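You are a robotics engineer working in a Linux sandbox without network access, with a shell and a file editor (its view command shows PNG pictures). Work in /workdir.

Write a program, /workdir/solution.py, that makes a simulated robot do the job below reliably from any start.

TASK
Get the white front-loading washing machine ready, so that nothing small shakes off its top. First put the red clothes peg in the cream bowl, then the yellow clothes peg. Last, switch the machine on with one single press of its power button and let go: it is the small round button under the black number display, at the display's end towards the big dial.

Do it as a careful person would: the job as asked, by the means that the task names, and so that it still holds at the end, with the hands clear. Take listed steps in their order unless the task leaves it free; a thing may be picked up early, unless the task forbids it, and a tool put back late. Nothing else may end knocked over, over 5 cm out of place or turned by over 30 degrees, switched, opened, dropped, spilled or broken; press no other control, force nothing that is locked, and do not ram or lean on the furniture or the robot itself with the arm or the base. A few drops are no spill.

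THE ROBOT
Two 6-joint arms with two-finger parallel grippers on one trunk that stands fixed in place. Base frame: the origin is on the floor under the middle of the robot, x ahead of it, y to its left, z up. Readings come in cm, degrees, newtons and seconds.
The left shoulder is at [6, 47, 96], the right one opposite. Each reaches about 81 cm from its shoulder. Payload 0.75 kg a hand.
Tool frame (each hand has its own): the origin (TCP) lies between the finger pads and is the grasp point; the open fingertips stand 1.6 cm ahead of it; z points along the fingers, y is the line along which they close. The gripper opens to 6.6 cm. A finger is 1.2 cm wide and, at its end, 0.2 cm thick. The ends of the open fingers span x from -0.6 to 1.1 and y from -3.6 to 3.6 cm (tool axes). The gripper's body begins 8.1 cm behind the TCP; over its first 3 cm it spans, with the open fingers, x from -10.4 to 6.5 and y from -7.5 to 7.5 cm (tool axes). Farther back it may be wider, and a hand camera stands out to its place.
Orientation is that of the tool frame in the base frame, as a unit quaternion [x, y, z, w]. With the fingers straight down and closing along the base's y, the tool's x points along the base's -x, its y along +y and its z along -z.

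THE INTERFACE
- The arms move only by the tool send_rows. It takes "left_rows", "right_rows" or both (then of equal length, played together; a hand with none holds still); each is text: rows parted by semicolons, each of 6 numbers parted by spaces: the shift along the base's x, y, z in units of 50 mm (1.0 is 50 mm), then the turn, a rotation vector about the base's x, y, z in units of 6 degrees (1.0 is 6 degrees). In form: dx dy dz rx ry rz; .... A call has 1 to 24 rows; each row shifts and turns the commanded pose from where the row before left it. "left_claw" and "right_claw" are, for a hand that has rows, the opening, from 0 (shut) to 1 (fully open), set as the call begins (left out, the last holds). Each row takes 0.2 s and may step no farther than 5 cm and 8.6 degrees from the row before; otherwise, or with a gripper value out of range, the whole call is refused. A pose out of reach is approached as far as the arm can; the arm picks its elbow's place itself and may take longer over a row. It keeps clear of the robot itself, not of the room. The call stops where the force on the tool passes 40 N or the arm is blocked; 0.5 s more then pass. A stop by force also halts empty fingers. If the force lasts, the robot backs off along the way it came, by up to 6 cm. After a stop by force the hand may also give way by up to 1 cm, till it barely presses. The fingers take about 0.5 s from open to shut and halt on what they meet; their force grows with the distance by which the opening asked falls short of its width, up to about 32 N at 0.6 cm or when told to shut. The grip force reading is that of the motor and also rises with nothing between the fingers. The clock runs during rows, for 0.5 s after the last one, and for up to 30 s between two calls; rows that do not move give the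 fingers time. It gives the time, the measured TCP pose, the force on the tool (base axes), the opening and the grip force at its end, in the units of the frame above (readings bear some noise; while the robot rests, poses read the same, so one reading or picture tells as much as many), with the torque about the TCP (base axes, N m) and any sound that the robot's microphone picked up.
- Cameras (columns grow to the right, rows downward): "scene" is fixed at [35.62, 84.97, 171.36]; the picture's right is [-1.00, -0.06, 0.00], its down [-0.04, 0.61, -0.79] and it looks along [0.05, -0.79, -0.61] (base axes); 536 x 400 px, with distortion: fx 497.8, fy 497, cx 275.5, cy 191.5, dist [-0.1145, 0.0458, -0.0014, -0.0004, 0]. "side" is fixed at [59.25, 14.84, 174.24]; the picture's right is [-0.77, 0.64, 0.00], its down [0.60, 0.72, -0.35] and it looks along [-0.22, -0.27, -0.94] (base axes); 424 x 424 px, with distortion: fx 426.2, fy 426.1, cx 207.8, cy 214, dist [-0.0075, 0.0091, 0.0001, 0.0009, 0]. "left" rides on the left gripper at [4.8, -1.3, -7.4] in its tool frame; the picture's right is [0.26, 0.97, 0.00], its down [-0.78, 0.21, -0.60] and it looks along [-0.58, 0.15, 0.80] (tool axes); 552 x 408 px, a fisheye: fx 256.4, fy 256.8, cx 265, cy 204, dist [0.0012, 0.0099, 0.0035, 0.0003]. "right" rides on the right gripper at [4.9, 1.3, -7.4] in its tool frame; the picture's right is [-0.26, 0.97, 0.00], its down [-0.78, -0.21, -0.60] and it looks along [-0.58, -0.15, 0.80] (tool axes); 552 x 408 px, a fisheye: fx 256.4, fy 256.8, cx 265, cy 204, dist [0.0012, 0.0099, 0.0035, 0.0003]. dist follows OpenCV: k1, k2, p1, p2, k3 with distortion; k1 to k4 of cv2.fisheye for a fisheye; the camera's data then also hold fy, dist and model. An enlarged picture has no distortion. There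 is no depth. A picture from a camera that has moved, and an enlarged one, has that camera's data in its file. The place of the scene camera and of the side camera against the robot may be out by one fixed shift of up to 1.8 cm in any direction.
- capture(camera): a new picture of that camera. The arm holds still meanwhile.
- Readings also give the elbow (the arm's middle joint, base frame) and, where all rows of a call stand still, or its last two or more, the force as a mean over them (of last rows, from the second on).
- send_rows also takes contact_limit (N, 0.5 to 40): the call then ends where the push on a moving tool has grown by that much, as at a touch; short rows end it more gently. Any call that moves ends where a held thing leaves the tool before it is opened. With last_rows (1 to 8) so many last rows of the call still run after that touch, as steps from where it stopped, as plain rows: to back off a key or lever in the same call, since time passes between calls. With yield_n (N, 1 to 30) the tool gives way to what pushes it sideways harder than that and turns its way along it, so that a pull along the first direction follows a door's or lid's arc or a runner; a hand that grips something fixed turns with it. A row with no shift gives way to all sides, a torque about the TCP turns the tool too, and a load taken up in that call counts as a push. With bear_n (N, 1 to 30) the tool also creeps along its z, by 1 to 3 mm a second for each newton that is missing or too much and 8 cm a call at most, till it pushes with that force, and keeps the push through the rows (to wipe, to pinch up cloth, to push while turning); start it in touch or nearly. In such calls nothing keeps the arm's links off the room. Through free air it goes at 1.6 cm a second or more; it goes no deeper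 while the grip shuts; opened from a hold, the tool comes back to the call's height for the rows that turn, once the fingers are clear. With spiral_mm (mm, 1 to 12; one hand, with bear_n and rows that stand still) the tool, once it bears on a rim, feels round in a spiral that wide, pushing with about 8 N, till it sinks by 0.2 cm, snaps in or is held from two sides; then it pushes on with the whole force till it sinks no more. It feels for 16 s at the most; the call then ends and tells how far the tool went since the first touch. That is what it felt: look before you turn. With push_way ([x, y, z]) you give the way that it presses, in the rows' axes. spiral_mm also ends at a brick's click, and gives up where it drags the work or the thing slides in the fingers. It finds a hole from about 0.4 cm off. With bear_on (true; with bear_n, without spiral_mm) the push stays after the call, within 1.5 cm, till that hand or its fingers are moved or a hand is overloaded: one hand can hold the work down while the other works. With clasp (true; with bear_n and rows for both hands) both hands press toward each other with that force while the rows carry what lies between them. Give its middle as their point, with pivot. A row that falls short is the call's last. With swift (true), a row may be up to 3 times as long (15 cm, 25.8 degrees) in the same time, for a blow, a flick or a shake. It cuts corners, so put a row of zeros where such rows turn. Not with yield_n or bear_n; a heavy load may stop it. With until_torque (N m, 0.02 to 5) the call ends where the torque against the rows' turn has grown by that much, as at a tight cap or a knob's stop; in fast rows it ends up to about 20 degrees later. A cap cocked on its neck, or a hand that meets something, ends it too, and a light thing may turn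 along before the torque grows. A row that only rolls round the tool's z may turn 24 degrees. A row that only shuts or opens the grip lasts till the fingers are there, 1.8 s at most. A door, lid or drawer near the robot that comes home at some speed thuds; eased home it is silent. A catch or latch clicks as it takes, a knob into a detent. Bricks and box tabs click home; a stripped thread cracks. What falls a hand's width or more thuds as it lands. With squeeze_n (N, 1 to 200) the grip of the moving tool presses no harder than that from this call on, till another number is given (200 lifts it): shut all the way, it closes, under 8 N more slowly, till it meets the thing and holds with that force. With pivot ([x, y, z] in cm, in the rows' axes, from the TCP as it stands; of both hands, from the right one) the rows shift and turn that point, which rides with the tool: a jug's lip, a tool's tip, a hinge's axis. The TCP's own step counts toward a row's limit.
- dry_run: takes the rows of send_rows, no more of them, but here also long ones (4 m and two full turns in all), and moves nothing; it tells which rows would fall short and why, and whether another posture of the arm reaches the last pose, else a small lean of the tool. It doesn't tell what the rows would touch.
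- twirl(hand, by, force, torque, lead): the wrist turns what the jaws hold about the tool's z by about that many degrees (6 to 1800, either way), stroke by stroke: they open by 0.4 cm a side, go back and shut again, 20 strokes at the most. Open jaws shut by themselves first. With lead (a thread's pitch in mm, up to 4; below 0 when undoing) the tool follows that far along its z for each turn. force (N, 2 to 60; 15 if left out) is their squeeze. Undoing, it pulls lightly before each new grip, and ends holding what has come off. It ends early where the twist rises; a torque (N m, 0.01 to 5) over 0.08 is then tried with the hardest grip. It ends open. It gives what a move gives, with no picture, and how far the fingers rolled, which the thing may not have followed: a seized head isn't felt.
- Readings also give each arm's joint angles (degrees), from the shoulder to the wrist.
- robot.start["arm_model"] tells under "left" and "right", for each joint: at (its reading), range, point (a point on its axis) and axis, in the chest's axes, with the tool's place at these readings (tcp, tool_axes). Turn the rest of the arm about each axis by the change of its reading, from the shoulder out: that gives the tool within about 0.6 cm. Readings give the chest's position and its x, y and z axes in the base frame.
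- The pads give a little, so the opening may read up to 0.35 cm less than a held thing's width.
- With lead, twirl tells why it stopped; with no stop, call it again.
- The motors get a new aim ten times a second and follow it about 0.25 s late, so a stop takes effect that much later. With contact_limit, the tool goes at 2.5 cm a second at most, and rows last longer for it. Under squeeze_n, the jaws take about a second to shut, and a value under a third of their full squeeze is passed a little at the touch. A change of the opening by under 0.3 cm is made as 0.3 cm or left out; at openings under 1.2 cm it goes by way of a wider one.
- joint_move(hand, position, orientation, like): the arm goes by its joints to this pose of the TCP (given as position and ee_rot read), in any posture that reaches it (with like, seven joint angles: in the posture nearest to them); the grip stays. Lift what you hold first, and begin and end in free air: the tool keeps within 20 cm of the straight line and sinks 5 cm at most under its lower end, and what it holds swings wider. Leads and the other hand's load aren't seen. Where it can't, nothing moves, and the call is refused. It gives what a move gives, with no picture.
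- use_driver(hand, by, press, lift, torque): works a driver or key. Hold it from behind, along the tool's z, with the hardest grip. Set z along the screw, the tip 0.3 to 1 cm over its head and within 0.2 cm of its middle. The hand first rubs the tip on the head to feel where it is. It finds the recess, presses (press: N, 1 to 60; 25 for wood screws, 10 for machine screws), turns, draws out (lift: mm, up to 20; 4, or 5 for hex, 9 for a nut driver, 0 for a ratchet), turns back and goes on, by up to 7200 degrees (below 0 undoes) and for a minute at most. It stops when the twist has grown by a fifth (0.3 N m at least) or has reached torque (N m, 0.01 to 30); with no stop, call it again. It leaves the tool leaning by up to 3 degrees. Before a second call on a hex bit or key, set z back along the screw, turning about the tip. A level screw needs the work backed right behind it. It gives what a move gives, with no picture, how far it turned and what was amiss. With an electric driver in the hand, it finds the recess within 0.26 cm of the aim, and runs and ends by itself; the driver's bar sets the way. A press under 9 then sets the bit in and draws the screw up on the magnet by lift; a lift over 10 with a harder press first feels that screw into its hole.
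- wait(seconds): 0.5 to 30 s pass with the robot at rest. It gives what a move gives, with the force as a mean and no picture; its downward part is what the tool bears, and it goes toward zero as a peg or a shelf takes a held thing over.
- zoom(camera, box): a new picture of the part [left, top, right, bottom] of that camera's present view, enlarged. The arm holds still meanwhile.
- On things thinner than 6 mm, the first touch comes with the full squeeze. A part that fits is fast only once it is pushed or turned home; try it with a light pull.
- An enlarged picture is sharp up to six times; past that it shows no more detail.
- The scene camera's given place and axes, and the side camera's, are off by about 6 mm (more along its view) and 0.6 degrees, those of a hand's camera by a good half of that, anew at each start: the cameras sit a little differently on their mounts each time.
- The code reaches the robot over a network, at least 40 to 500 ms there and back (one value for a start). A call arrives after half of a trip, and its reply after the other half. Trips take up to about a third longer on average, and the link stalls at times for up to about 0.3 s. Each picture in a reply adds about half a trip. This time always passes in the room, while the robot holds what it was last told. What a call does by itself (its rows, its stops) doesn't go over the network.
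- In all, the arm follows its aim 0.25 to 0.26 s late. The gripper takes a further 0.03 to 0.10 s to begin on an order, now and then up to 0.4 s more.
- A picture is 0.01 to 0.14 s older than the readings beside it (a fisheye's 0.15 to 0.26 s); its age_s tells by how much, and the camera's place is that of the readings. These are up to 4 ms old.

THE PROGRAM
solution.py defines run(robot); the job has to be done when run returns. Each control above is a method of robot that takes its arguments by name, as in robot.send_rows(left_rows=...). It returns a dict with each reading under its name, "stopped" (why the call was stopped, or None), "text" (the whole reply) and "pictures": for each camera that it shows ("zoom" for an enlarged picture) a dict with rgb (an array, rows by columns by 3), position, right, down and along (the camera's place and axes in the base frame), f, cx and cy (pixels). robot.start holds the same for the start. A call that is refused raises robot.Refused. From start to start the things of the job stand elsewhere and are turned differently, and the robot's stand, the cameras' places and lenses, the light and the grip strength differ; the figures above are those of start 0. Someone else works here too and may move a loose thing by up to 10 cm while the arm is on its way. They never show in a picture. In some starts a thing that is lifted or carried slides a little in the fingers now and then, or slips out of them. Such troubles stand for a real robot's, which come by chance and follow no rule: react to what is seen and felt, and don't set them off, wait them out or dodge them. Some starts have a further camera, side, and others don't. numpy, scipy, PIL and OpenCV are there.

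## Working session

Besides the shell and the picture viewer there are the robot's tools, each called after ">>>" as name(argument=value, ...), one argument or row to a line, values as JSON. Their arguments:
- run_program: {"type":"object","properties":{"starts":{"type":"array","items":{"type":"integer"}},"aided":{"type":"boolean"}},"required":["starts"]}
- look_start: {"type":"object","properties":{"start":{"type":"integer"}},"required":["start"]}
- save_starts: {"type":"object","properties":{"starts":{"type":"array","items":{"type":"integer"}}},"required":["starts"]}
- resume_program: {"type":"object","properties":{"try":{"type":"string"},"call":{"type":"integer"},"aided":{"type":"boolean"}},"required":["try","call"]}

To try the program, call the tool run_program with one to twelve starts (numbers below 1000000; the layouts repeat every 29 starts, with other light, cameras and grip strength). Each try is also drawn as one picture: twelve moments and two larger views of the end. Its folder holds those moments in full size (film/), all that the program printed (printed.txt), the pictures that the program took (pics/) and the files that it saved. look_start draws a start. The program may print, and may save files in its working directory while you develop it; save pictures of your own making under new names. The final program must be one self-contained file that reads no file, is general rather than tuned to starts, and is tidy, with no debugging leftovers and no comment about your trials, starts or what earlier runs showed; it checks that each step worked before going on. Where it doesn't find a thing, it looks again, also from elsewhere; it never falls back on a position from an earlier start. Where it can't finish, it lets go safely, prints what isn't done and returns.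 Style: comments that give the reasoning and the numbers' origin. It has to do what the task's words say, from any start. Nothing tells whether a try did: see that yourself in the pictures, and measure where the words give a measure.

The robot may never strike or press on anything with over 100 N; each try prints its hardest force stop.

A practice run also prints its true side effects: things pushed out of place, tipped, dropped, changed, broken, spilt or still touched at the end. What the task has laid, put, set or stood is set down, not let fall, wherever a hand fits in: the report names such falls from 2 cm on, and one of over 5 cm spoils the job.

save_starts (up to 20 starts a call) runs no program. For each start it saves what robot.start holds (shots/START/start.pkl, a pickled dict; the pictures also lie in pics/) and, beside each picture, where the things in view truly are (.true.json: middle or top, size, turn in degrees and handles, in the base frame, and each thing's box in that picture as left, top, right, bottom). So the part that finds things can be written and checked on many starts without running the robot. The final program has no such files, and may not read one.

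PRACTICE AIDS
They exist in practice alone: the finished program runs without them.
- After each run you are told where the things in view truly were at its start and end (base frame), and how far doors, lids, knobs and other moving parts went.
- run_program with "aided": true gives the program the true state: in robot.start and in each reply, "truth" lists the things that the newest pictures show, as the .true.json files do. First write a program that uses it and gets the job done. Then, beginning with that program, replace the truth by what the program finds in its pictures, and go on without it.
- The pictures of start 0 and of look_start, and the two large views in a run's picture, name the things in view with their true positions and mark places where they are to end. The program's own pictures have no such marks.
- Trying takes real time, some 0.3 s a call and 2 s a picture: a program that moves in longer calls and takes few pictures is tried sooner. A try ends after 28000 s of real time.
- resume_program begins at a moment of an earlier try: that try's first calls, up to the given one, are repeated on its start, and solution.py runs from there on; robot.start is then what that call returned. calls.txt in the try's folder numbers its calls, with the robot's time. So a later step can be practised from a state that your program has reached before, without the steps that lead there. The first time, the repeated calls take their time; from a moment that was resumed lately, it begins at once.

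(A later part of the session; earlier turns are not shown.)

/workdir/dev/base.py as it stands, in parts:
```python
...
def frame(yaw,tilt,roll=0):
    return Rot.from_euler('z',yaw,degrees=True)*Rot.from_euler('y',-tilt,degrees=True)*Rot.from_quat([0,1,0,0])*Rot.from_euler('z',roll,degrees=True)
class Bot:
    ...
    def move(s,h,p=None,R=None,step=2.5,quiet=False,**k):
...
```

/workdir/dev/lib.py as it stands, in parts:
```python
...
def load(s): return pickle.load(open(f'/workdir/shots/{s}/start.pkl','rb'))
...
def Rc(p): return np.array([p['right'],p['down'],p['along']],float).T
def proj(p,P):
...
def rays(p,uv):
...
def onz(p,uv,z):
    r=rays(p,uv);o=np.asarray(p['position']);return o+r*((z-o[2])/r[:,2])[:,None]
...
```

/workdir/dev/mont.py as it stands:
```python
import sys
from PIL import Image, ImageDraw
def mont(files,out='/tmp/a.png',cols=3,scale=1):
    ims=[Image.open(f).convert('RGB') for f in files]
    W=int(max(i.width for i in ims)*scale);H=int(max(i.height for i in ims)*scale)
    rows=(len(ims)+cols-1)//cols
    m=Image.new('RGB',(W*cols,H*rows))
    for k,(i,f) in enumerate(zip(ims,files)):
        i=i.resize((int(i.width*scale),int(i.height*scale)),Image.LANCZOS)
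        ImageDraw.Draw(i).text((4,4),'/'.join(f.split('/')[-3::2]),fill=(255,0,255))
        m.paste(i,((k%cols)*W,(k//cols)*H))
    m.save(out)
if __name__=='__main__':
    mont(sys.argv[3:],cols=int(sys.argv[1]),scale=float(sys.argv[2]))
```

View /tmp/a.png

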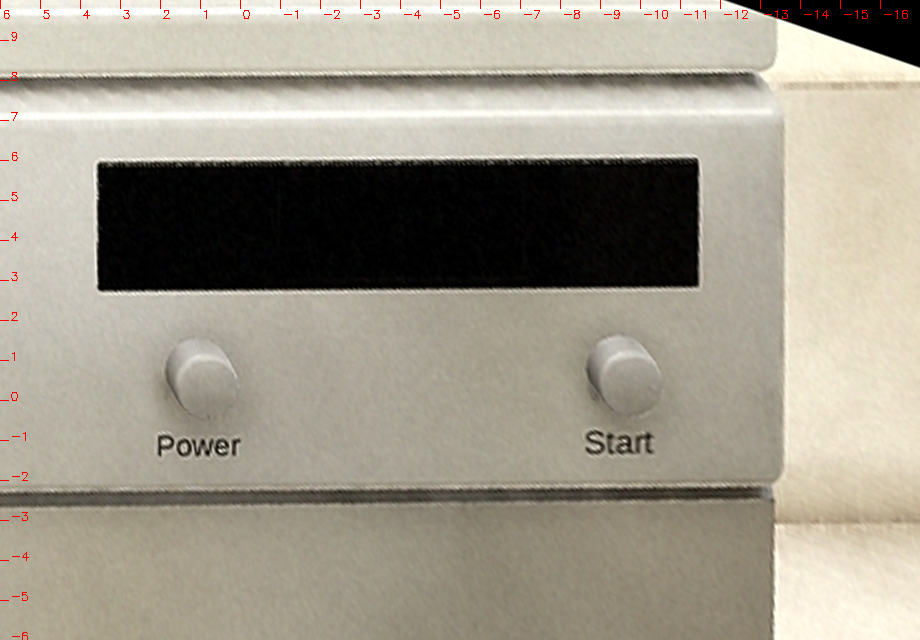

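```bash
cd /workdir
cat dev/base.py - > solution.py <<'E'
def run(robot):
    b=Bot(robot); st=robot.start; log=[]
    S=np.array([6,-47,0.])
    def shot(h,tag=''):
        r=robot.capture(camera=h);l=b.last
        log.append(dict(hand=h,tag=tag,pic=r['pictures'][h],pos=l[h+'_position'],rot=l[h+'_ee_rot'],q=l[h+'_joint angles'],gap=l[h+'_finger_gap'],F=l[h+'_force'],truth=r.get('truth')))
    def go(r,az,z,tilt,dyaw=0,**k):
        a=np.radians(az);b.move('right',S+[r*np.cos(a),r*np.sin(a),z],frame(az+dyaw,tilt),quiet=True,step=4,**k)
        if b.last['stopped']:print(b.last['stopped'])
        shot('right',(r,az,z,tilt,dyaw))
    b.move('left',[22,25,112],quiet=True)
    go(38,45,108,10); go(42,40,104,10); go(50,42,103,10); go(45,28,100,20); go(52,36,99,25);go(58,38,98,30)
    go(52,36,99,25); go(50,30,94,15,35); go(50,30,94,10,70);go(52,33,94,15,-35);go(54,36,94,10,-70); go(50,30,95,15)
    go(62,32,99,42,right_claw=0.5);go(66,30,97,42,right_claw=0.2);go(55,30,99,35,right_claw=0.0)
    go(48,30,96,5,right_claw=1.0)
    r=robot.zoom(camera='right',box=[140,0,400,200]);log.append(dict(hand='zoom',pic=r['pictures']['zoom']))
    pickle.dump((st,log),open('cal.pkl','wb'))
E
```

```text
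(no output)
```

>>> run_program(
  starts=[7,5,11,15],
  aided=true,
)

```text
start 7: the program ran to its end; ended at 35 s after 34 calls; force stops 0; side effects: none; picture: runs/006_start7/film.png
truly, at the start (base frame, cm): clothes peg middle [52.3, -28.8, 85.5], turned -57.0 degrees; crumb bowl middle [66.7, -22.7, 88.2], turned 44.0 degrees; clothes peg middle [56.4, -15.9, 85.5], turned -124.0 degrees; washing machine power button middle [39.2, -1.0, 76.0], slid to -0.0 (shut 0.0, open 0.2); right laundry drawer middle [50.8, -39.5, 129.6], slid to 0.0 (shut 0.0, open 21.8); washing machine start button middle [31.7, -8.4, 76.0], slid to -0.0 (shut 0.0, open 0.2); washing machine program dial middle [49.5, 10.6, 77.6], turned to 0.0 degrees (shut 0.0, open 315.0); clothes peg jaw middle [53.0, -28.4, 85.5], turned to -0.0 degrees (shut 0.0, open 14.0); clothes peg jaw middle [57.0, -16.5, 85.5], turned to -0.0 degrees (shut 0.0, open 14.0)
truly, at the end (base frame, cm): clothes peg middle [52.3, -28.8, 85.5], turned -57.0 degrees; crumb bowl middle [66.7, -22.7, 88.2], turned 44.0 degrees; clothes peg middle [56.4, -15.9, 85.5], turned -124.0 degrees; washing machine power button middle [39.2, -1.0, 76.0], slid to -0.0 (shut 0.0, open 0.2); clothes peg jaw middle [53.0, -28.4, 85.5], turned to -0.0 degrees (shut 0.0, open 14.0); clothes peg jaw middle [57.0, -16.5, 85.5], turned to -0.0 degrees (shut 0.0, open 14.0); washing machine start button middle [31.7, -8.4, 76.0], slid to -0.0 (shut 0.0, open 0.2); right laundry drawer middle [50.8, -39.5, 129.6], slid to 0.0 (shut 0.0, open 21.8); washing machine program dial middle [49.5, 10.6, 77.6], turned to 0.0 degrees (shut 0.0, open 315.0); washing powder box middle [76.2, 5.9, 97.5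], turned -135.0 degrees
truly, parts that move: washing machine power button slides from 0 (shut) to 2 (open) mm: -0 at the start, -0 to -0 on the way, -0 at the end; right laundry drawer slides from 0 (shut) to 218 (open) mm: 0 at the start, 0 to 0 on the way, 0 at the end; washing machine start button slides from 0 (shut) to 2 (open) mm: -0 at the start, -0 to -0 on the way, -0 at the end; washing machine program dial turns from 0 (shut) to 315 (open) degrees: 0 at the start, 0 to 0 on the way, 0 at the end; clothes peg jaw turns from 0 (shut) to 14 (open) degrees: -0 at the start, -0 to -0 on the way, -0 at the end; clothes peg jaw turns from 0 (shut) to 14 (open) degrees: -0 at the start, -0 to -0 on the way, -0 at the end; washing machine soap drawer slides from 0 (shut) to 200 (open) mm: 0 at the start, 0 to 0 on the way, 0 at the end

start 5: the program ran to its end; ended at 36 s after 34 calls; force stops 0; side effects: none; picture: runs/006_start5/film.png
truly, at the start (base frame, cm): clothes peg middle [52.1, -29.0, 85.5], turned -136.0 degrees; crumb bowl middle [72.5, -21.2, 88.2], turned -128.0 degrees; clothes peg middle [66.8, -9.4, 85.5], turned -164.0 degrees; washing machine start button middle [35.3, -11.9, 76.0], slid to -0.0 (shut 0.0, open 0.2); clothes peg jaw middle [52.5, -29.7, 85.5], turned to -0.0 degrees (shut 0.0, open 14.0); right laundry drawer middle [54.4, -43.1, 129.6], slid to 0.0 (shut 0.0, open 21.8); washing machine program dial middle [53.1, 7.0, 77.6], turned to 0.0 degrees (shut 0.0, open 315.0)
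truly, at the end (base frame, cm): clothes peg middle [52.1, -29.0, 85.5], turned -136.0 degrees; crumb bowl middle [72.5, -21.2, 88.2], turned -128.0 degrees; clothes peg middle [66.8, -9.4, 85.5], turned -164.0 degrees; clothes peg jaw middle [52.5, -29.7, 85.5], turned to -0.0 degrees (shut 0.0, open 14.0); clothes peg jaw middle [66.9, -10.3, 85.5], turned to -0.0 degrees (shut 0.0, open 14.0); washing machine start button middle [35.3, -11.9, 76.0], slid to -0.0 (shut 0.0, open 0.2); washing machine program dial middle [53.1, 7.0, 77.6], turned to 0.0 degrees (shut 0.0, open 315.0); right laundry drawer middle [54.4, -43.1, 129.6], slid to 0.0 (shut 0.0, open 21.8); washing powder box middle [77.4, 4.7, 97.5], turned -135.0 degrees
truly, parts that move: washing machine start button slides from 0 (shut) to 2 (open) mm: -0 at the start, -0 to -0 on the way, -0 at the end; clothes peg jaw turns from 0 (shut) to 14 (open) degrees: -0 at the start, -0 to -0 on the way, -0 at the end; right laundry drawer slides from 0 (shut) to 218 (open) mm: 0 at the start, 0 to 0 on the way, 0 at the end; washing machine program dial turns from 0 (shut) to 315 (open) degrees: 0 at the start, 0 to 0 on the way, 0 at the end; clothes peg jaw turns from 0 (shut) to 14 (open) degrees: -0 at the start, -0 to -0 on the way, -0 at the end; clothes peg jaw turns from 0 (shut) to 14 (open) degrees: -0 at the start, -0 to -0 on the way, -0 at the end; washing machine soap drawer slides from 0 (shut) to 200 (open) mm: 0 at the start, 0 to 0 on the way, 0 at the end

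start 11: the program ran to its end; ended at 46 s after 34 calls; force stops 0; side effects: none; picture: runs/006_start11/film.png
truly, at the start (base frame, cm): clothes peg middle [54.5, -21.0, 85.5], turned -59.0 degrees; crumb bowl middle [62.1, -4.2, 88.2], turned 151.0 degrees; clothes peg middle [50.1, 3.6, 85.5], turned -58.0 degrees; washing machine power button middle [39.2, -1.0, 76.0], slid to -0.0 (shut 0.0, open 0.2); right laundry drawer middle [50.8, -39.5, 129.6], slid to 0.0 (shut 0.0, open 21.8); clothes peg jaw middle [50.9, 3.9, 85.5], turned to -0.0 degrees (shut 0.0, open 14.0); clothes peg jaw middle [55.3, -20.7, 85.5], turned to -0.0 degrees (shut 0.0, open 14.0); washing machine start button middle [31.7, -8.4, 76.0], slid to -0.0 (shut 0.0, open 0.2); washing machine program dial middle [49.5, 10.6, 77.6], turned to 0.0 degrees (shut 0.0, open 315.0); washing powder box middle [64.2, 17.8, 97.5], turned -135.0 degrees
truly, at the end (base frame, cm): clothes peg middle [54.5, -21.0, 85.5], turned -59.0 degrees; crumb bowl middle [62.1, -4.2, 88.2], turned 151.0 degrees; clothes peg middle [50.1, 3.6, 85.5], turned -58.0 degrees; washing machine power button middle [39.2, -1.0, 76.0], slid to -0.0 (shut 0.0, open 0.2); clothes peg jaw middle [55.3, -20.7, 85.5], turned to -0.0 degrees (shut 0.0, open 14.0); washing machine start button middle [31.7, -8.4, 76.0], slid to -0.0 (shut 0.0, open 0.2); clothes peg jaw middle [50.9, 3.9, 85.5], turned to -0.0 degrees (shut 0.0, open 14.0); right laundry drawer middle [50.8, -39.5, 129.6], slid to 0.0 (shut 0.0, open 21.8); washing machine program dial middle [49.5, 10.6, 77.6], turned to 0.0 degrees (shut 0.0, open 315.0); washing powder box middle [64.2, 17.8, 97.5], turned -135.0 degrees
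truly, parts that move: washing machine power button slides from 0 (shut) to 2 (open) mm: -0 at the start, -0 to -0 on the way, -0 at the end; right laundry drawer slides from 0 (shut) to 218 (open) mm: 0 at the start, 0 to 0 on the way, 0 at the end; clothes peg jaw turns from 0 (shut) to 14 (open) degrees: -0 at the start, -0 to -0 on the way, -0 at the end; clothes peg jaw turns from 0 (shut) to 14 (open) degrees: -0 at the start, -0 to -0 on the way, -0 at the end; washing machine start button slides from 0 (shut) to 2 (open) mm: -0 at the start, -0 to -0 on the way, -0 at the end; washing machine program dial turns from 0 (shut) to 315 (open) degrees: 0 at the start, 0 to 0 on the way, 0 at the end; washing machine soap drawer slides from 0 (shut) to 200 (open) mm: 0 at the start, 0 to 0 on the way, 0 at the end

start 15: the program ran to its end; ended at 35 s after 34 calls; force stops 0; side effects: none; picture: runs/006_start15/film.png
truly, at the start (base frame, cm): clothes peg middle [55.8, -24.4, 85.5], turned -127.0 degrees; crumb bowl middle [74.1, -16.5, 88.2], turned 72.0 degrees; clothes peg middle [60.9, -8.2, 85.5], turned 160.0 degrees; washing machine power button middle [39.2, -1.0, 76.0], slid to -0.0 (shut 0.0, open 0.2); washing machine start button middle [31.7, -8.4, 76.0], slid to -0.0 (shut 0.0, open 0.2); washing machine program dial middle [49.5, 10.6, 77.6], turned to 0.0 degrees (shut 0.0, open 315.0); right laundry drawer middle [50.8, -39.5, 129.6], slid to 0.0 (shut 0.0, open 21.8); clothes peg jaw middle [60.5, -9.0, 85.5], turned to -0.0 degrees (shut 0.0, open 14.0); clothes peg jaw middle [56.3, -25.1, 85.5], turned to -0.0 degrees (shut 0.0, open 14.0)
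truly, at the end (base frame, cm): clothes peg middle [55.8, -24.4, 85.5], turned -127.0 degrees; crumb bowl middle [74.1, -16.5, 88.2], turned 72.0 degrees; clothes peg middle [60.9, -8.2, 85.5], turned 160.0 degrees; washing machine power button middle [39.2, -1.0, 76.0], slid to -0.0 (shut 0.0, open 0.2); clothes peg jaw middle [56.3, -25.1, 85.5], turned to -0.0 degrees (shut 0.0, open 14.0); clothes peg jaw middle [60.5, -9.0, 85.5], turned to -0.0 degrees (shut 0.0, open 14.0); washing machine start button middle [31.7, -8.4, 76.0], slid to -0.0 (shut 0.0, open 0.2); right laundry drawer middle [50.8, -39.5, 129.6], slid to 0.0 (shut 0.0, open 21.8); washing machine program dial middle [49.5, 10.6, 77.6], turned to 0.0 degrees (shut 0.0, open 315.0); washing powder box middle [74.1, 7.9, 97.5], turned -135.0 degrees
truly, parts that move: washing machine power button slides from 0 (shut) to 2 (open) mm: -0 at the start, -0 to -0 on the way, -0 at the end; washing machine start button slides from 0 (shut) to 2 (open) mm: -0 at the start, -0 to -0 on the way, -0 at the end; washing machine program dial turns from 0 (shut) to 315 (open) degrees: 0 at the start, 0 to 0 on the way, 0 at the end; right laundry drawer slides from 0 (shut) to 218 (open) mm: 0 at the start, 0 to 0 on the way, 0 at the end; clothes peg jaw turns from 0 (shut) to 14 (open) degrees: -0 at the start, -0 to -0 on the way, -0 at the end; clothes peg jaw turns from 0 (shut) to 14 (open) degrees: -0 at the start, -0 to -0 on the way, -0 at the end; washing machine soap drawer slides from 0 (shut) to 200 (open) mm: 0 at the start, 0 to 0 on the way, 0 at the end
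```

```bash
cd /workdir/dev; python3 - <<'E'
import glob
from mont import mont
f=[]
for s in (7,5):
    g=sorted(x for x in glob.glob(f'../runs/006_start{s}/pics/*.png') if '/000_' not in x)
    f+=[g[i] for i in (0,2,4,8,12,13,14,16)]
mont(f,cols=4,scale=.9)
E
```

```text
(no output)
```

View /tmp/a.png

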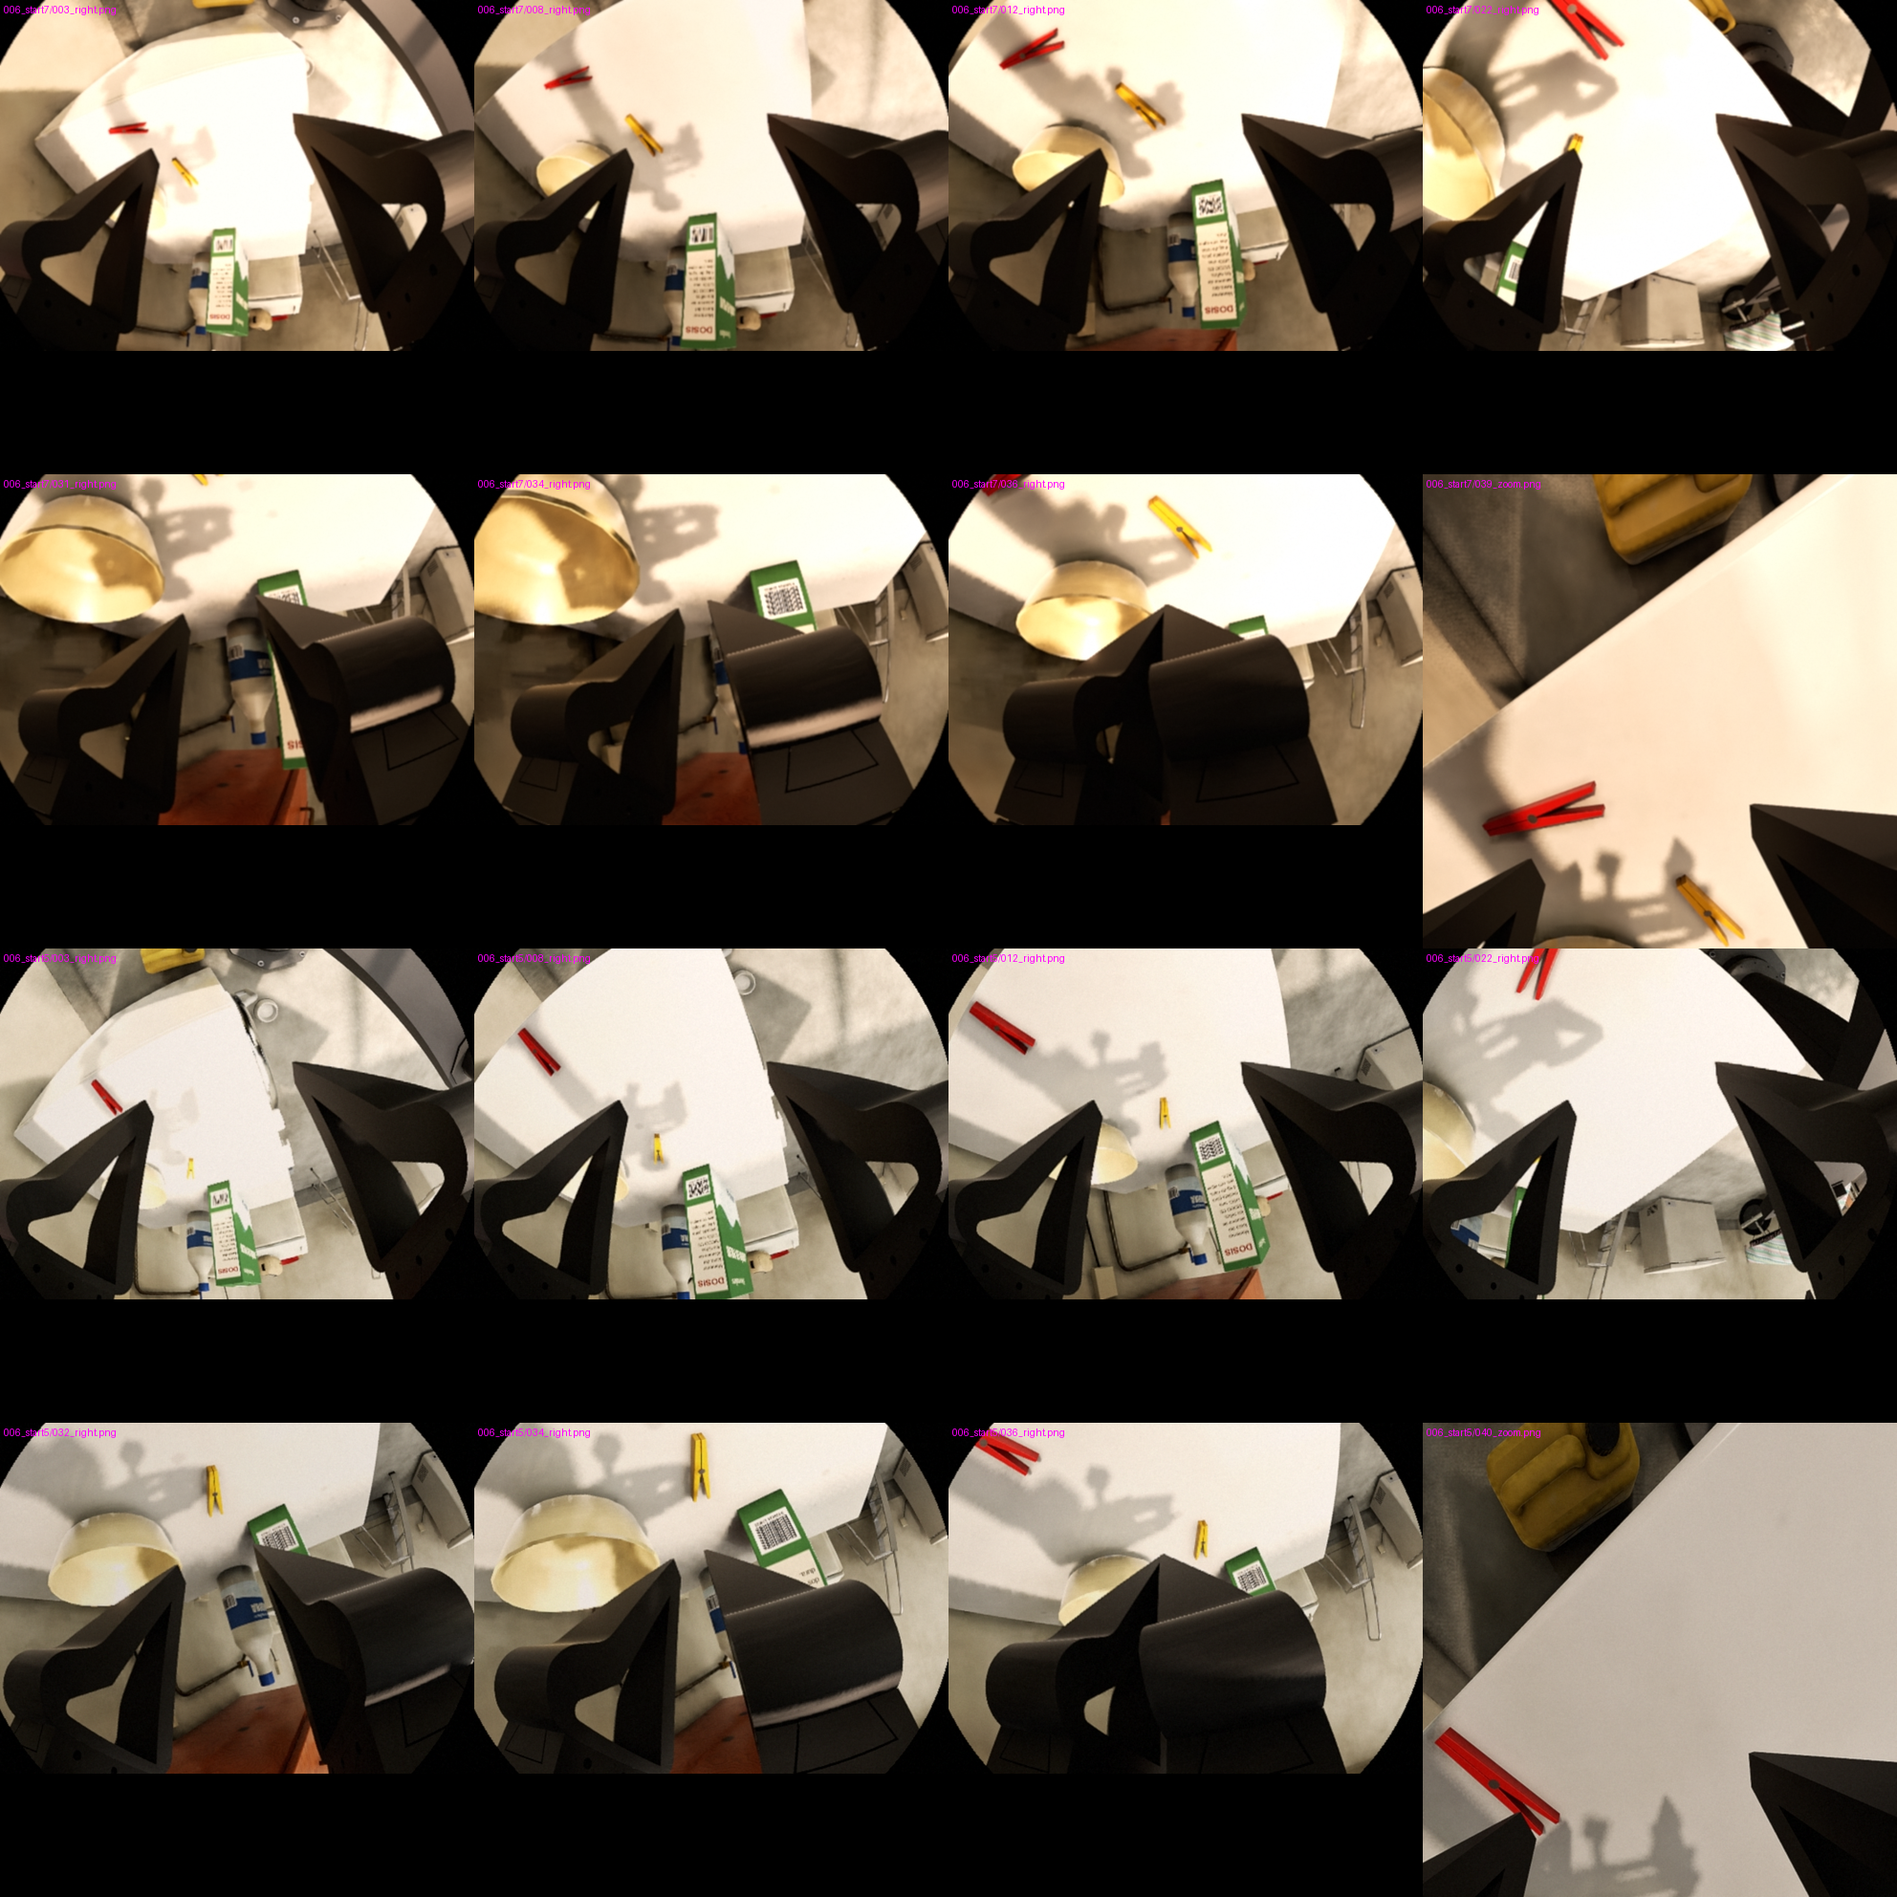

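```bash
cd /workdir/dev; cat > pegshape.py <<'E'
from lib import *
out=[]
for s in (7,15):
    st,log=pickle.load(open(f'../runs/006_start{s}/cal.pkl','rb'));p=log[-1]['pic']
    im=p['rgb'].astype(float);m=(im[...,0]>2.2*im[...,1])&(im[...,0]>70);y,x=np.nonzero(m)
    P=onz(p,np.c_[x,y],86);c=P.mean(0);w,v=np.linalg.eigh(np.cov(P[:,:2].T));a=np.r_[v[:,1],0];b=np.cross(Z,a);k=50
    i,j=np.meshgrid(np.arange(-5*k,5*k)/k,np.arange(-2.5*k,2.5*k)/k)
    uv=proj(p,c+i.reshape(-1,1)*a+j.reshape(-1,1)*b).reshape(*i.shape,2).astype(np.float32)
    r=cv2.remap(p['rgb'],uv[...,0],uv[...,1],cv2.INTER_CUBIC)
    for g in range(10):r[:,g*k]=r[:,g*k]//2
    for g in range(5):r[g*k+25]=r[g*k+25]//2
    out.append(r)
row=np.hstack(out+[out[0]*0])[:,:1500]
rows=[row]
for s,ii in((7,(0,4,12)),(5,(0,4,12))):
    st,log=pickle.load(open(f'../runs/006_start{s}/cal.pkl','rb'));rr=[]
    for i in ii:
        im=log[i]['pic']['rgb'].astype(float)[:300,:500]
        Y=(np.minimum(im[...,0],im[...,1])-im[...,2])/(im.max(2)+20)
        rr.append(cv2.applyColorMap(np.clip(Y/.8*255,0,255).astype(np.uint8),cv2.COLORMAP_TURBO)[...,::-1])
    rows.append(np.hstack(rr))
Image.fromarray(np.vstack(rows)).save('/tmp/a.png')
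E
python3 pegshape.py
```

```text
(no output)
```

View /tmp/a.png

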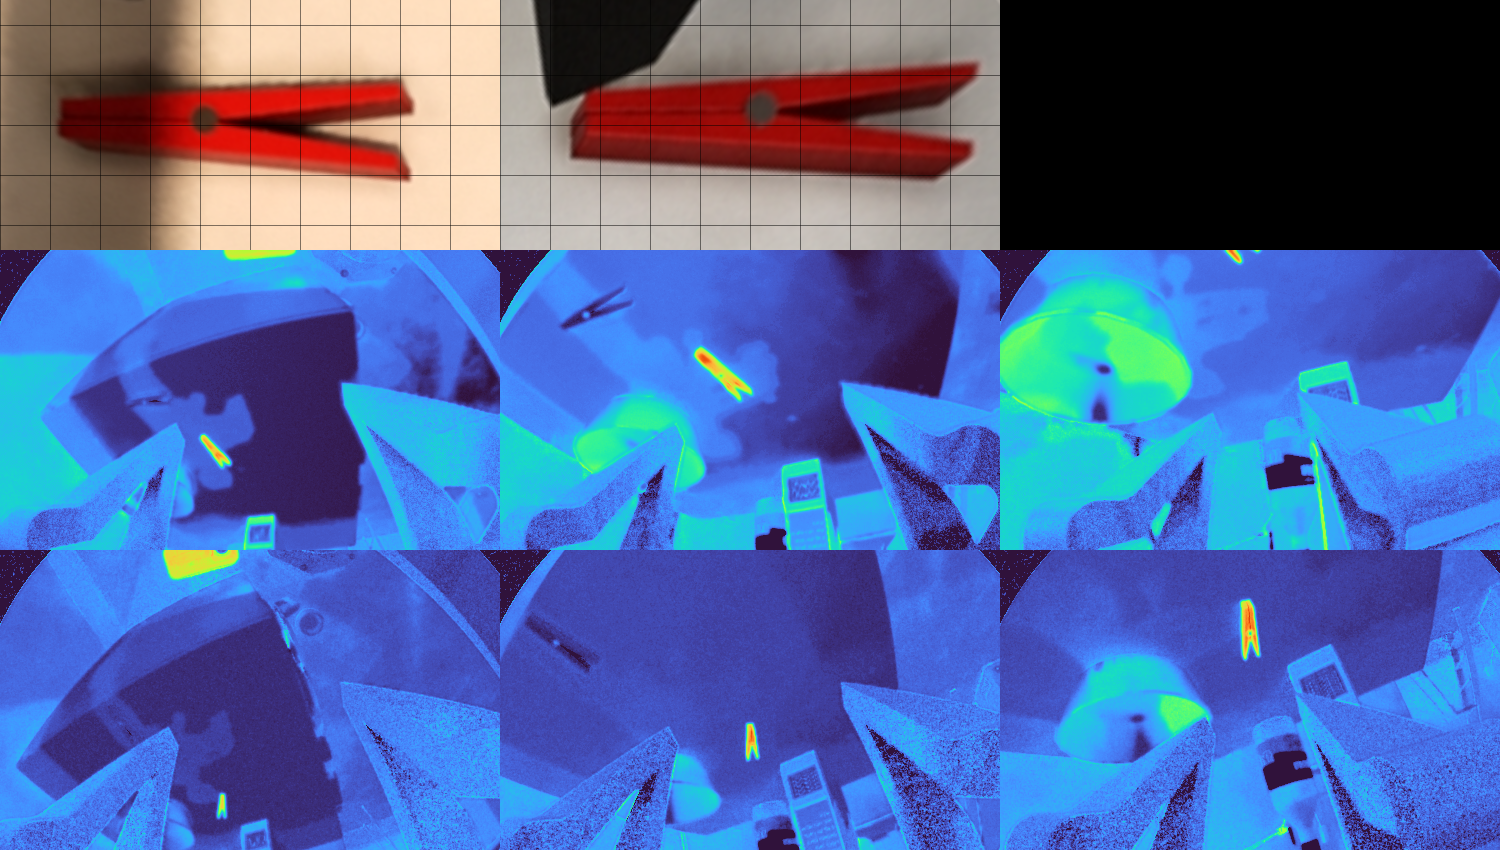

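```bash
cd /workdir/dev
cat > calib.py <<'E'
from lib import *
from scipy.spatial.transform import Rotation as Rot
from scipy.optimize import least_squares
import sys
def axes(model,q):
    R=np.eye(3);t=np.zeros(3);out=[]
    for k in range(7):
        a=np.array(model['axis'][k],float);p=np.array(model['point'][k])+[0,0,96]
        if not a.any():continue
        out.append((R@a,R@p+t))
        Rk=Rot.from_rotvec(a/np.linalg.norm(a)*np.radians(q[k]-model['at'][k])).as_matrix()
        t=t+R@(p-Rk@p);R=R@Rk
    return out
def blobs(p,col):
    im=p['rgb'].astype(float);r,g,b=im.transpose(2,0,1);mx=im.max(2)+20
    s=(r-np.maximum(g,b))/mx if col=='red' else (np.minimum(r,g)-b)/mx*(r>0.9*g)
    m=(s>(0.35 if col=='red' else .42)).astype(np.uint8)
    m2=cv2.morphologyEx(m,cv2.MORPH_CLOSE,np.ones((5,5)))
    n,l,st,c=cv2.connectedComponentsWithStats(m2)
    dark=cv2.dilate((cv2.medianBlur(p['rgb'],5).max(2)<60).astype(np.uint8),np.ones((7,7)))
    for i in range(1,n):
        if st[i,4]<30:continue
        y,x=np.nonzero(l==i)
        if y.min()<2 or x.min()<2 or dark[y,x].mean()>.01:continue
        yield np.c_[x,y]
def truepegs(T):
    out=[]
    for t in T:
        if t['name']=='clothes peg':
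            j=min([x for x in T if 'jaw' in x['name']],key=lambda x:np.linalg.norm(np.subtract(x['centre'],t['centre'])))
            piv=np.array(j['pivot']);a=np.radians(t['yaw']);d=np.array([np.cos(a),np.sin(a),0])
            out.append((piv-0.5*d,d))
    return sorted(out,key=lambda x:x[0][1])
def observe(p,col,c0):
    for uv in blobs(p,col):
        P=onz(p,uv,85.5);c=P.mean(0)
        if np.linalg.norm(c-c0)>9:continue
        w,v=np.linalg.eigh(np.cov(P[:,:2].T));a=np.r_[v[:,1],0];s=(P-c)@a
        view=c-p['position'];sw=abs(view[:2]@a[:2]/view[2])*.5
        lo,hi=s.min()+sw,s.max()-sw
        if 5.3<hi-lo<10: return proj(p,[c+lo*a,c+hi*a])
def corrected(p,ax,dq,mount):
    R=Rc(p);t=np.array(p['position']);t=t+R@mount[:3];R=R@Rot.from_rotvec(np.radians(mount[3:])).as_matrix()
    for (a,o),d in reversed(list(zip(ax,dq))):
        Rk=Rot.from_rotvec(a*np.radians(d)).as_matrix();R=Rk@R;t=o+Rk@(t-o)
    q=dict(p);q['position']=t;q['right'],q['down'],q['along']=R.T;return q
if __name__=='__main__':
  for s in (7,5,11,15):
    st,log=pickle.load(open(f'../runs/006_start{s}/cal.pkl','rb'))
    pegs=truepegs(log[2]['truth']);obs=[]
    for k,l in enumerate(log[:-1]):
        ax=axes(st['arm_model']['right'],l['q'])
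        for col,(c,d) in zip(('red','yellow'),pegs):
            uv=observe(l['pic'],col,c)
            if uv is None:continue
            E=np.array([c-3.6*d,c+3.6*d]);pr=proj(l['pic'],E)
            if (pr[1]-pr[0])@(uv[1]-uv[0])<0:uv=uv[::-1]
            obs.append((k,col,l['pic'],ax,E,uv))
    def res(x):
        return np.concatenate([(proj(corrected(p,ax,x[:6],x[6:]),E)-uv).ravel() for k,c,p,ax,E,uv in obs]+[x[:6]/3*2,x[6:9]/.35*2,x[9:]/.35*2])
    r=least_squares(res,np.zeros(12),loss='soft_l1',f_scale=3)
    print(s,len(obs),'rms0',np.sqrt((res(np.zeros(12))**2).mean()).round(1),'rms',np.sqrt((r.fun[:-12]**2).mean()).round(1),np.round(r.x,2))
    print('   ',' '.join(f"{k}{c[0]}{np.round((onz(corrected(p,ax,r.x[:6],r.x[6:]),uv,85.5)-E).mean(0)[:2],1)}" for k,c,p,ax,E,uv in obs))
    print('  raw',' '.join(f"{k}{c[0]}{np.round((onz(p,uv,85.5)-E).mean(0)[:2],1)}" for k,c,p,ax,E,uv in obs))
E
python3 calib.py
```

```text
7 18 rms0 7.0 rms 2.5 [ 1.21 -0.03 -0.1  -3.7   0.13  0.91  0.3   0.02  0.29 -0.02 -0.23 -0.19]
    0r[-0.1 -0.1] 0y[-0.2 -0. ] 1r[-0.  -0.2] 1y[ 0.  -0.1] 2r[-0.1  0.3] 2y[-0.2  0.3] 3r[ 0.2 -0.3] 3y[0.4 0.1] 4r[0.1 0.2] 4y[0.  0.2] 6y[-0.1 -0. ] 7r[-0.  -0.1] 7y[0.1 0.3] 11r[-0.  -0.2] 11y[0.2 0.3] 14y[-0.4 -0.1] 15r[-0.1 -0.2] 15y[-0.   0.1]
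  raw 0r[-2.5  1.2] 0y[-2.3  0.8] 1r[-1.9  0.9] 1y[-1.5  0.5] 2r[-1.7  1.4] 2y[-1.6  0.9] 3r[-0.7  0.1] 3y[0.3 0.6] 4r[-1.2  0.7] 4y[-0.7  0.3] 6y[-0.8 -0.1] 7r[-0.4  0.1] 7y[0.5 0.8] 11r[-0.9  0. ] 11y[0.1 0.4] 14y[-0.6 -0.2] 15r[-1.   0.3] 15y[-0.3  0.6]
5 14 rms0 9.2 rms 2.0 [-0.85 -0.24  0.92  2.64 -2.05  4.86  0.22 -0.23  0.12 -0.11  0.22  0.19]
    0r[0.2 0. ] 2r[0.1 0. ] 2y[-0.1 -0.1] 3r[-0.1 -0.1] 4y[-0.  0.] 5y[ 0.1 -0. ] 6y[-0.6 -0.3] 7y[ 0.1 -0.1] 11r[-0.1 -0. ] 11y[-0.   0.2] 12y[-0. -0.] 13y[-0.1  0. ] 14y[-0.4 -0.3] 15y[-0.1  0.1]
  raw 0r[ 3.4 -0.4] 2r[ 3.3 -1.6] 2y[0.8 0.8] 3r[ 1. -1.] 4y[-0.3  0.6] 5y[0.9 0.3] 6y[-0.7  0.4] 7y[-1.5  0.8] 11r[ 1.4 -1.1] 11y[-2.   0.7] 12y[-0.5 -0.7] 13y[-0.6 -0.9] 14y[-1.8 -0.7] 15y[-2.   0.7]
11 9 rms0 9.8 rms 2.2 [ 0.09  1.18 -1.27 -2.06  1.96  1.83 -0.    0.37  0.61  0.23 -0.19 -0.11]
    0y[0.1 0.5] 2r[0. 0.] 3r[ 0.3 -0. ] 5y[-0.1  0. ] 7y[-0.1  0.4] 8r[-0.  -0.1] 8y[-0.1 -0.1] 10r[-0.1  0.1] 14y[-0.   0.1]
  raw 0y[-0.5  4.2] 2r[-0.4  1.5] 3r[0.3 1.5] 5y[-0.8  2.3] 7y[-0.2  5.8] 8r[0.2 0.9] 8y[-0.5  5.5] 10r[-0.5  1.6] 14y[-0.7  3.1]
15 16 rms0 7.2 rms 2.3 [-1.32  0.32 -0.94  3.12  2.8  -3.15 -0.15  0.08  0.68  0.09 -0.11 -0.11]
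    0y[-0.1  0.2] 1y[0.1 0. ] 2r[-0.1 -0.1] 2y[-0.   0.2] 3r[ 0.  -0.4] 3y[0.4 0.1] 4r[0.1 0.1] 4y[0.4 0.6] 6y[-0.2 -0.3] 7r[ 0.  -0.1] 7y[0.1 0.3] 8r[-0.  0.] 11y[0.2 0.4] 12y[-0.1  0.1] 14y[-0.5 -0.3] 15y[-0.4 -0.1]
  raw 0y[4.  0.1] 1y[3.4 0.1] 2r[ 1.3 -0.8] 2y[2.4 0.2] 3r[ 1.3 -0.4] 3y[2.3 0.8] 4r[0.9 0.1] 4y[2.  1.3] 6y[1.2 0.5] 7r[ 0.5 -0.6] 7y[ 1.  -0.2] 8r[ 0.7 -0.8] 11y[1.6 1.3] 12y[0.2 1.1] 14y[0.1 0.8] 15y[1.4 0.2]
```

```bash
cd /workdir/dev
cat > tips0.py <<'E'
from lib import *
from scipy.spatial.transform import Rotation as Rot
from scipy.optimize import least_squares
out={'left':[],'right':[]};tiles=[]
for s in range(40):
    d=load(s)
    for h in ('left','right'):
        p=d['pictures'][h];R=Rot.from_quat(d[h+'_ee_rot']);T=np.array(d[h+'_position']);gap=d[h+'_finger_gap']
        g=cv2.GaussianBlur(p['rgb'].max(2),(0,0),.8);m=(g<105).astype(np.uint8)
        m=cv2.morphologyEx(m,cv2.MORPH_OPEN,np.ones((3,3)))
        n,l=cv2.connectedComponents(m);pts=[]
        for sg in (-1,1):
            W=lambda x,y,z:proj(p,T+R.apply([x,sg*(gap/2+y),z]))[0]
            tip=W(.8,.1,1.6);base=W(1.7,1,-1.5);k=l[int(base[1]),int(base[0])]
            a=W(1.7,1.2,-1.)-tip;b=W(-.4,0,1.6)-tip;dirn=-(a/np.linalg.norm(a)+b/np.linalg.norm(b))
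            y,x=np.nonzero(l==k);uv=np.c_[x,y];uv=uv[np.linalg.norm(uv-tip,axis=1)<45]
            pts.append(uv[np.argmax(uv@dirn)])
            if s<12:
                q=pts[-1];t=cv2.resize(p['rgb'][q[1]-20:q[1]+30,q[0]-25:q[0]+25],None,fx=3,fy=3,interpolation=cv2.INTER_CUBIC);cv2.circle(t,(76,61),2,(255,0,0),-1);tiles.append(t)
        r=R.inv().apply(rays(p,pts));o=R.inv().apply(p['position']-T)
        f=lambda c:np.concatenate([np.cross(np.array([c[0],c[1]+sg*(gap/2+.1),c[2]])-o,r[i]) for i,sg in enumerate((-1,1))])
        sol=least_squares(f,[0,0,1.6]);out[h].append(np.r_[sol.x,np.linalg.norm(sol.fun)])
for h in out:
    a=np.array(out[h]);print(h,np.median(a,0).round(2),a.std(0).round(2));print(a[:,3].round(2))
Image.fromarray(np.vstack([np.hstack(tiles[i::4]) for i in range(4)])).save('/tmp/a.png')
E
python3 tips0.py
cat > bowl0.py <<'E'
from calib import *
out=[]
X={7:[1.21,-0.03,-0.1,-3.7,0.13,0.91,0.3,0.02,0.29,-0.02,-0.23,-0.19],5:[-0.85,-0.24,0.92,2.64,-2.05,4.86,0.22,-0.23,0.12,-0.11,0.22,0.19],15:[-1.32,0.32,-0.94,3.12,2.8,-3.15,-0.15,0.08,0.68,0.09,-0.11,-0.11]}
for s in X:
    st,log=pickle.load(open(f'../runs/006_start{s}/cal.pkl','rb'));x=np.array(X[s])
    c=np.array([t for t in log[2]['truth'] if 'bowl' in t['name']][0]['centre'])
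    l=log[12];p=corrected(l['pic'],axes(st['arm_model']['right'],l['q']),x[:6],x[6:])
    im=cv2.resize(p['rgb'],None,fx=2.5,fy=2.5,interpolation=cv2.INTER_CUBIC);a=np.linspace(0,6.283,40)
    for r,z in((7.2,91.3),(6.5,88.5),(5.3,86.6),(3.5,85)):
        for q in (proj(p,np.c_[c[0]+r*np.cos(a),c[1]+r*np.sin(a),z+0*a])+.5)*2.5: cv2.circle(im,tuple(q.astype(int).tolist()),1,(255,0,0) if z>91 else (0,0,255),-1)
    out.append(im[:600,:660])
Image.fromarray(np.hstack(out)).save('/tmp/b.png')
E
python3 bowl0.py
```

```text
left [1.02 0.53 5.87 0.23] [0.33 0.43 2.19 0.3 ]
[0.18 0.28 0.82 0.02 0.25 0.05 0.23 0.14 0.64 0.32 0.27 0.95 0.13 0.03
 0.04 0.98 0.22 0.54 0.   1.08 0.04 0.18 0.26 0.32 1.18 0.05 0.3  0.33
 0.3  0.02 0.19 0.17 0.09 0.16 0.3  0.24 0.28 0.05 0.05 0.  ]
right [ 0.99 -0.52  6.06  0.22] [0.3  0.39 2.26 0.33]
[0.27 0.02 0.23 0.05 0.48 0.24 1.22 0.04 0.97 0.05 0.2  0.04 0.34 0.14
 0.29 0.04 1.2  0.51 0.19 0.03 0.   0.05 0.04 0.31 0.   0.21 0.27 1.2
 0.27 0.21 0.23 0.01 0.31 0.22 0.32 0.25 0.97 0.07 0.32 0.19]
```

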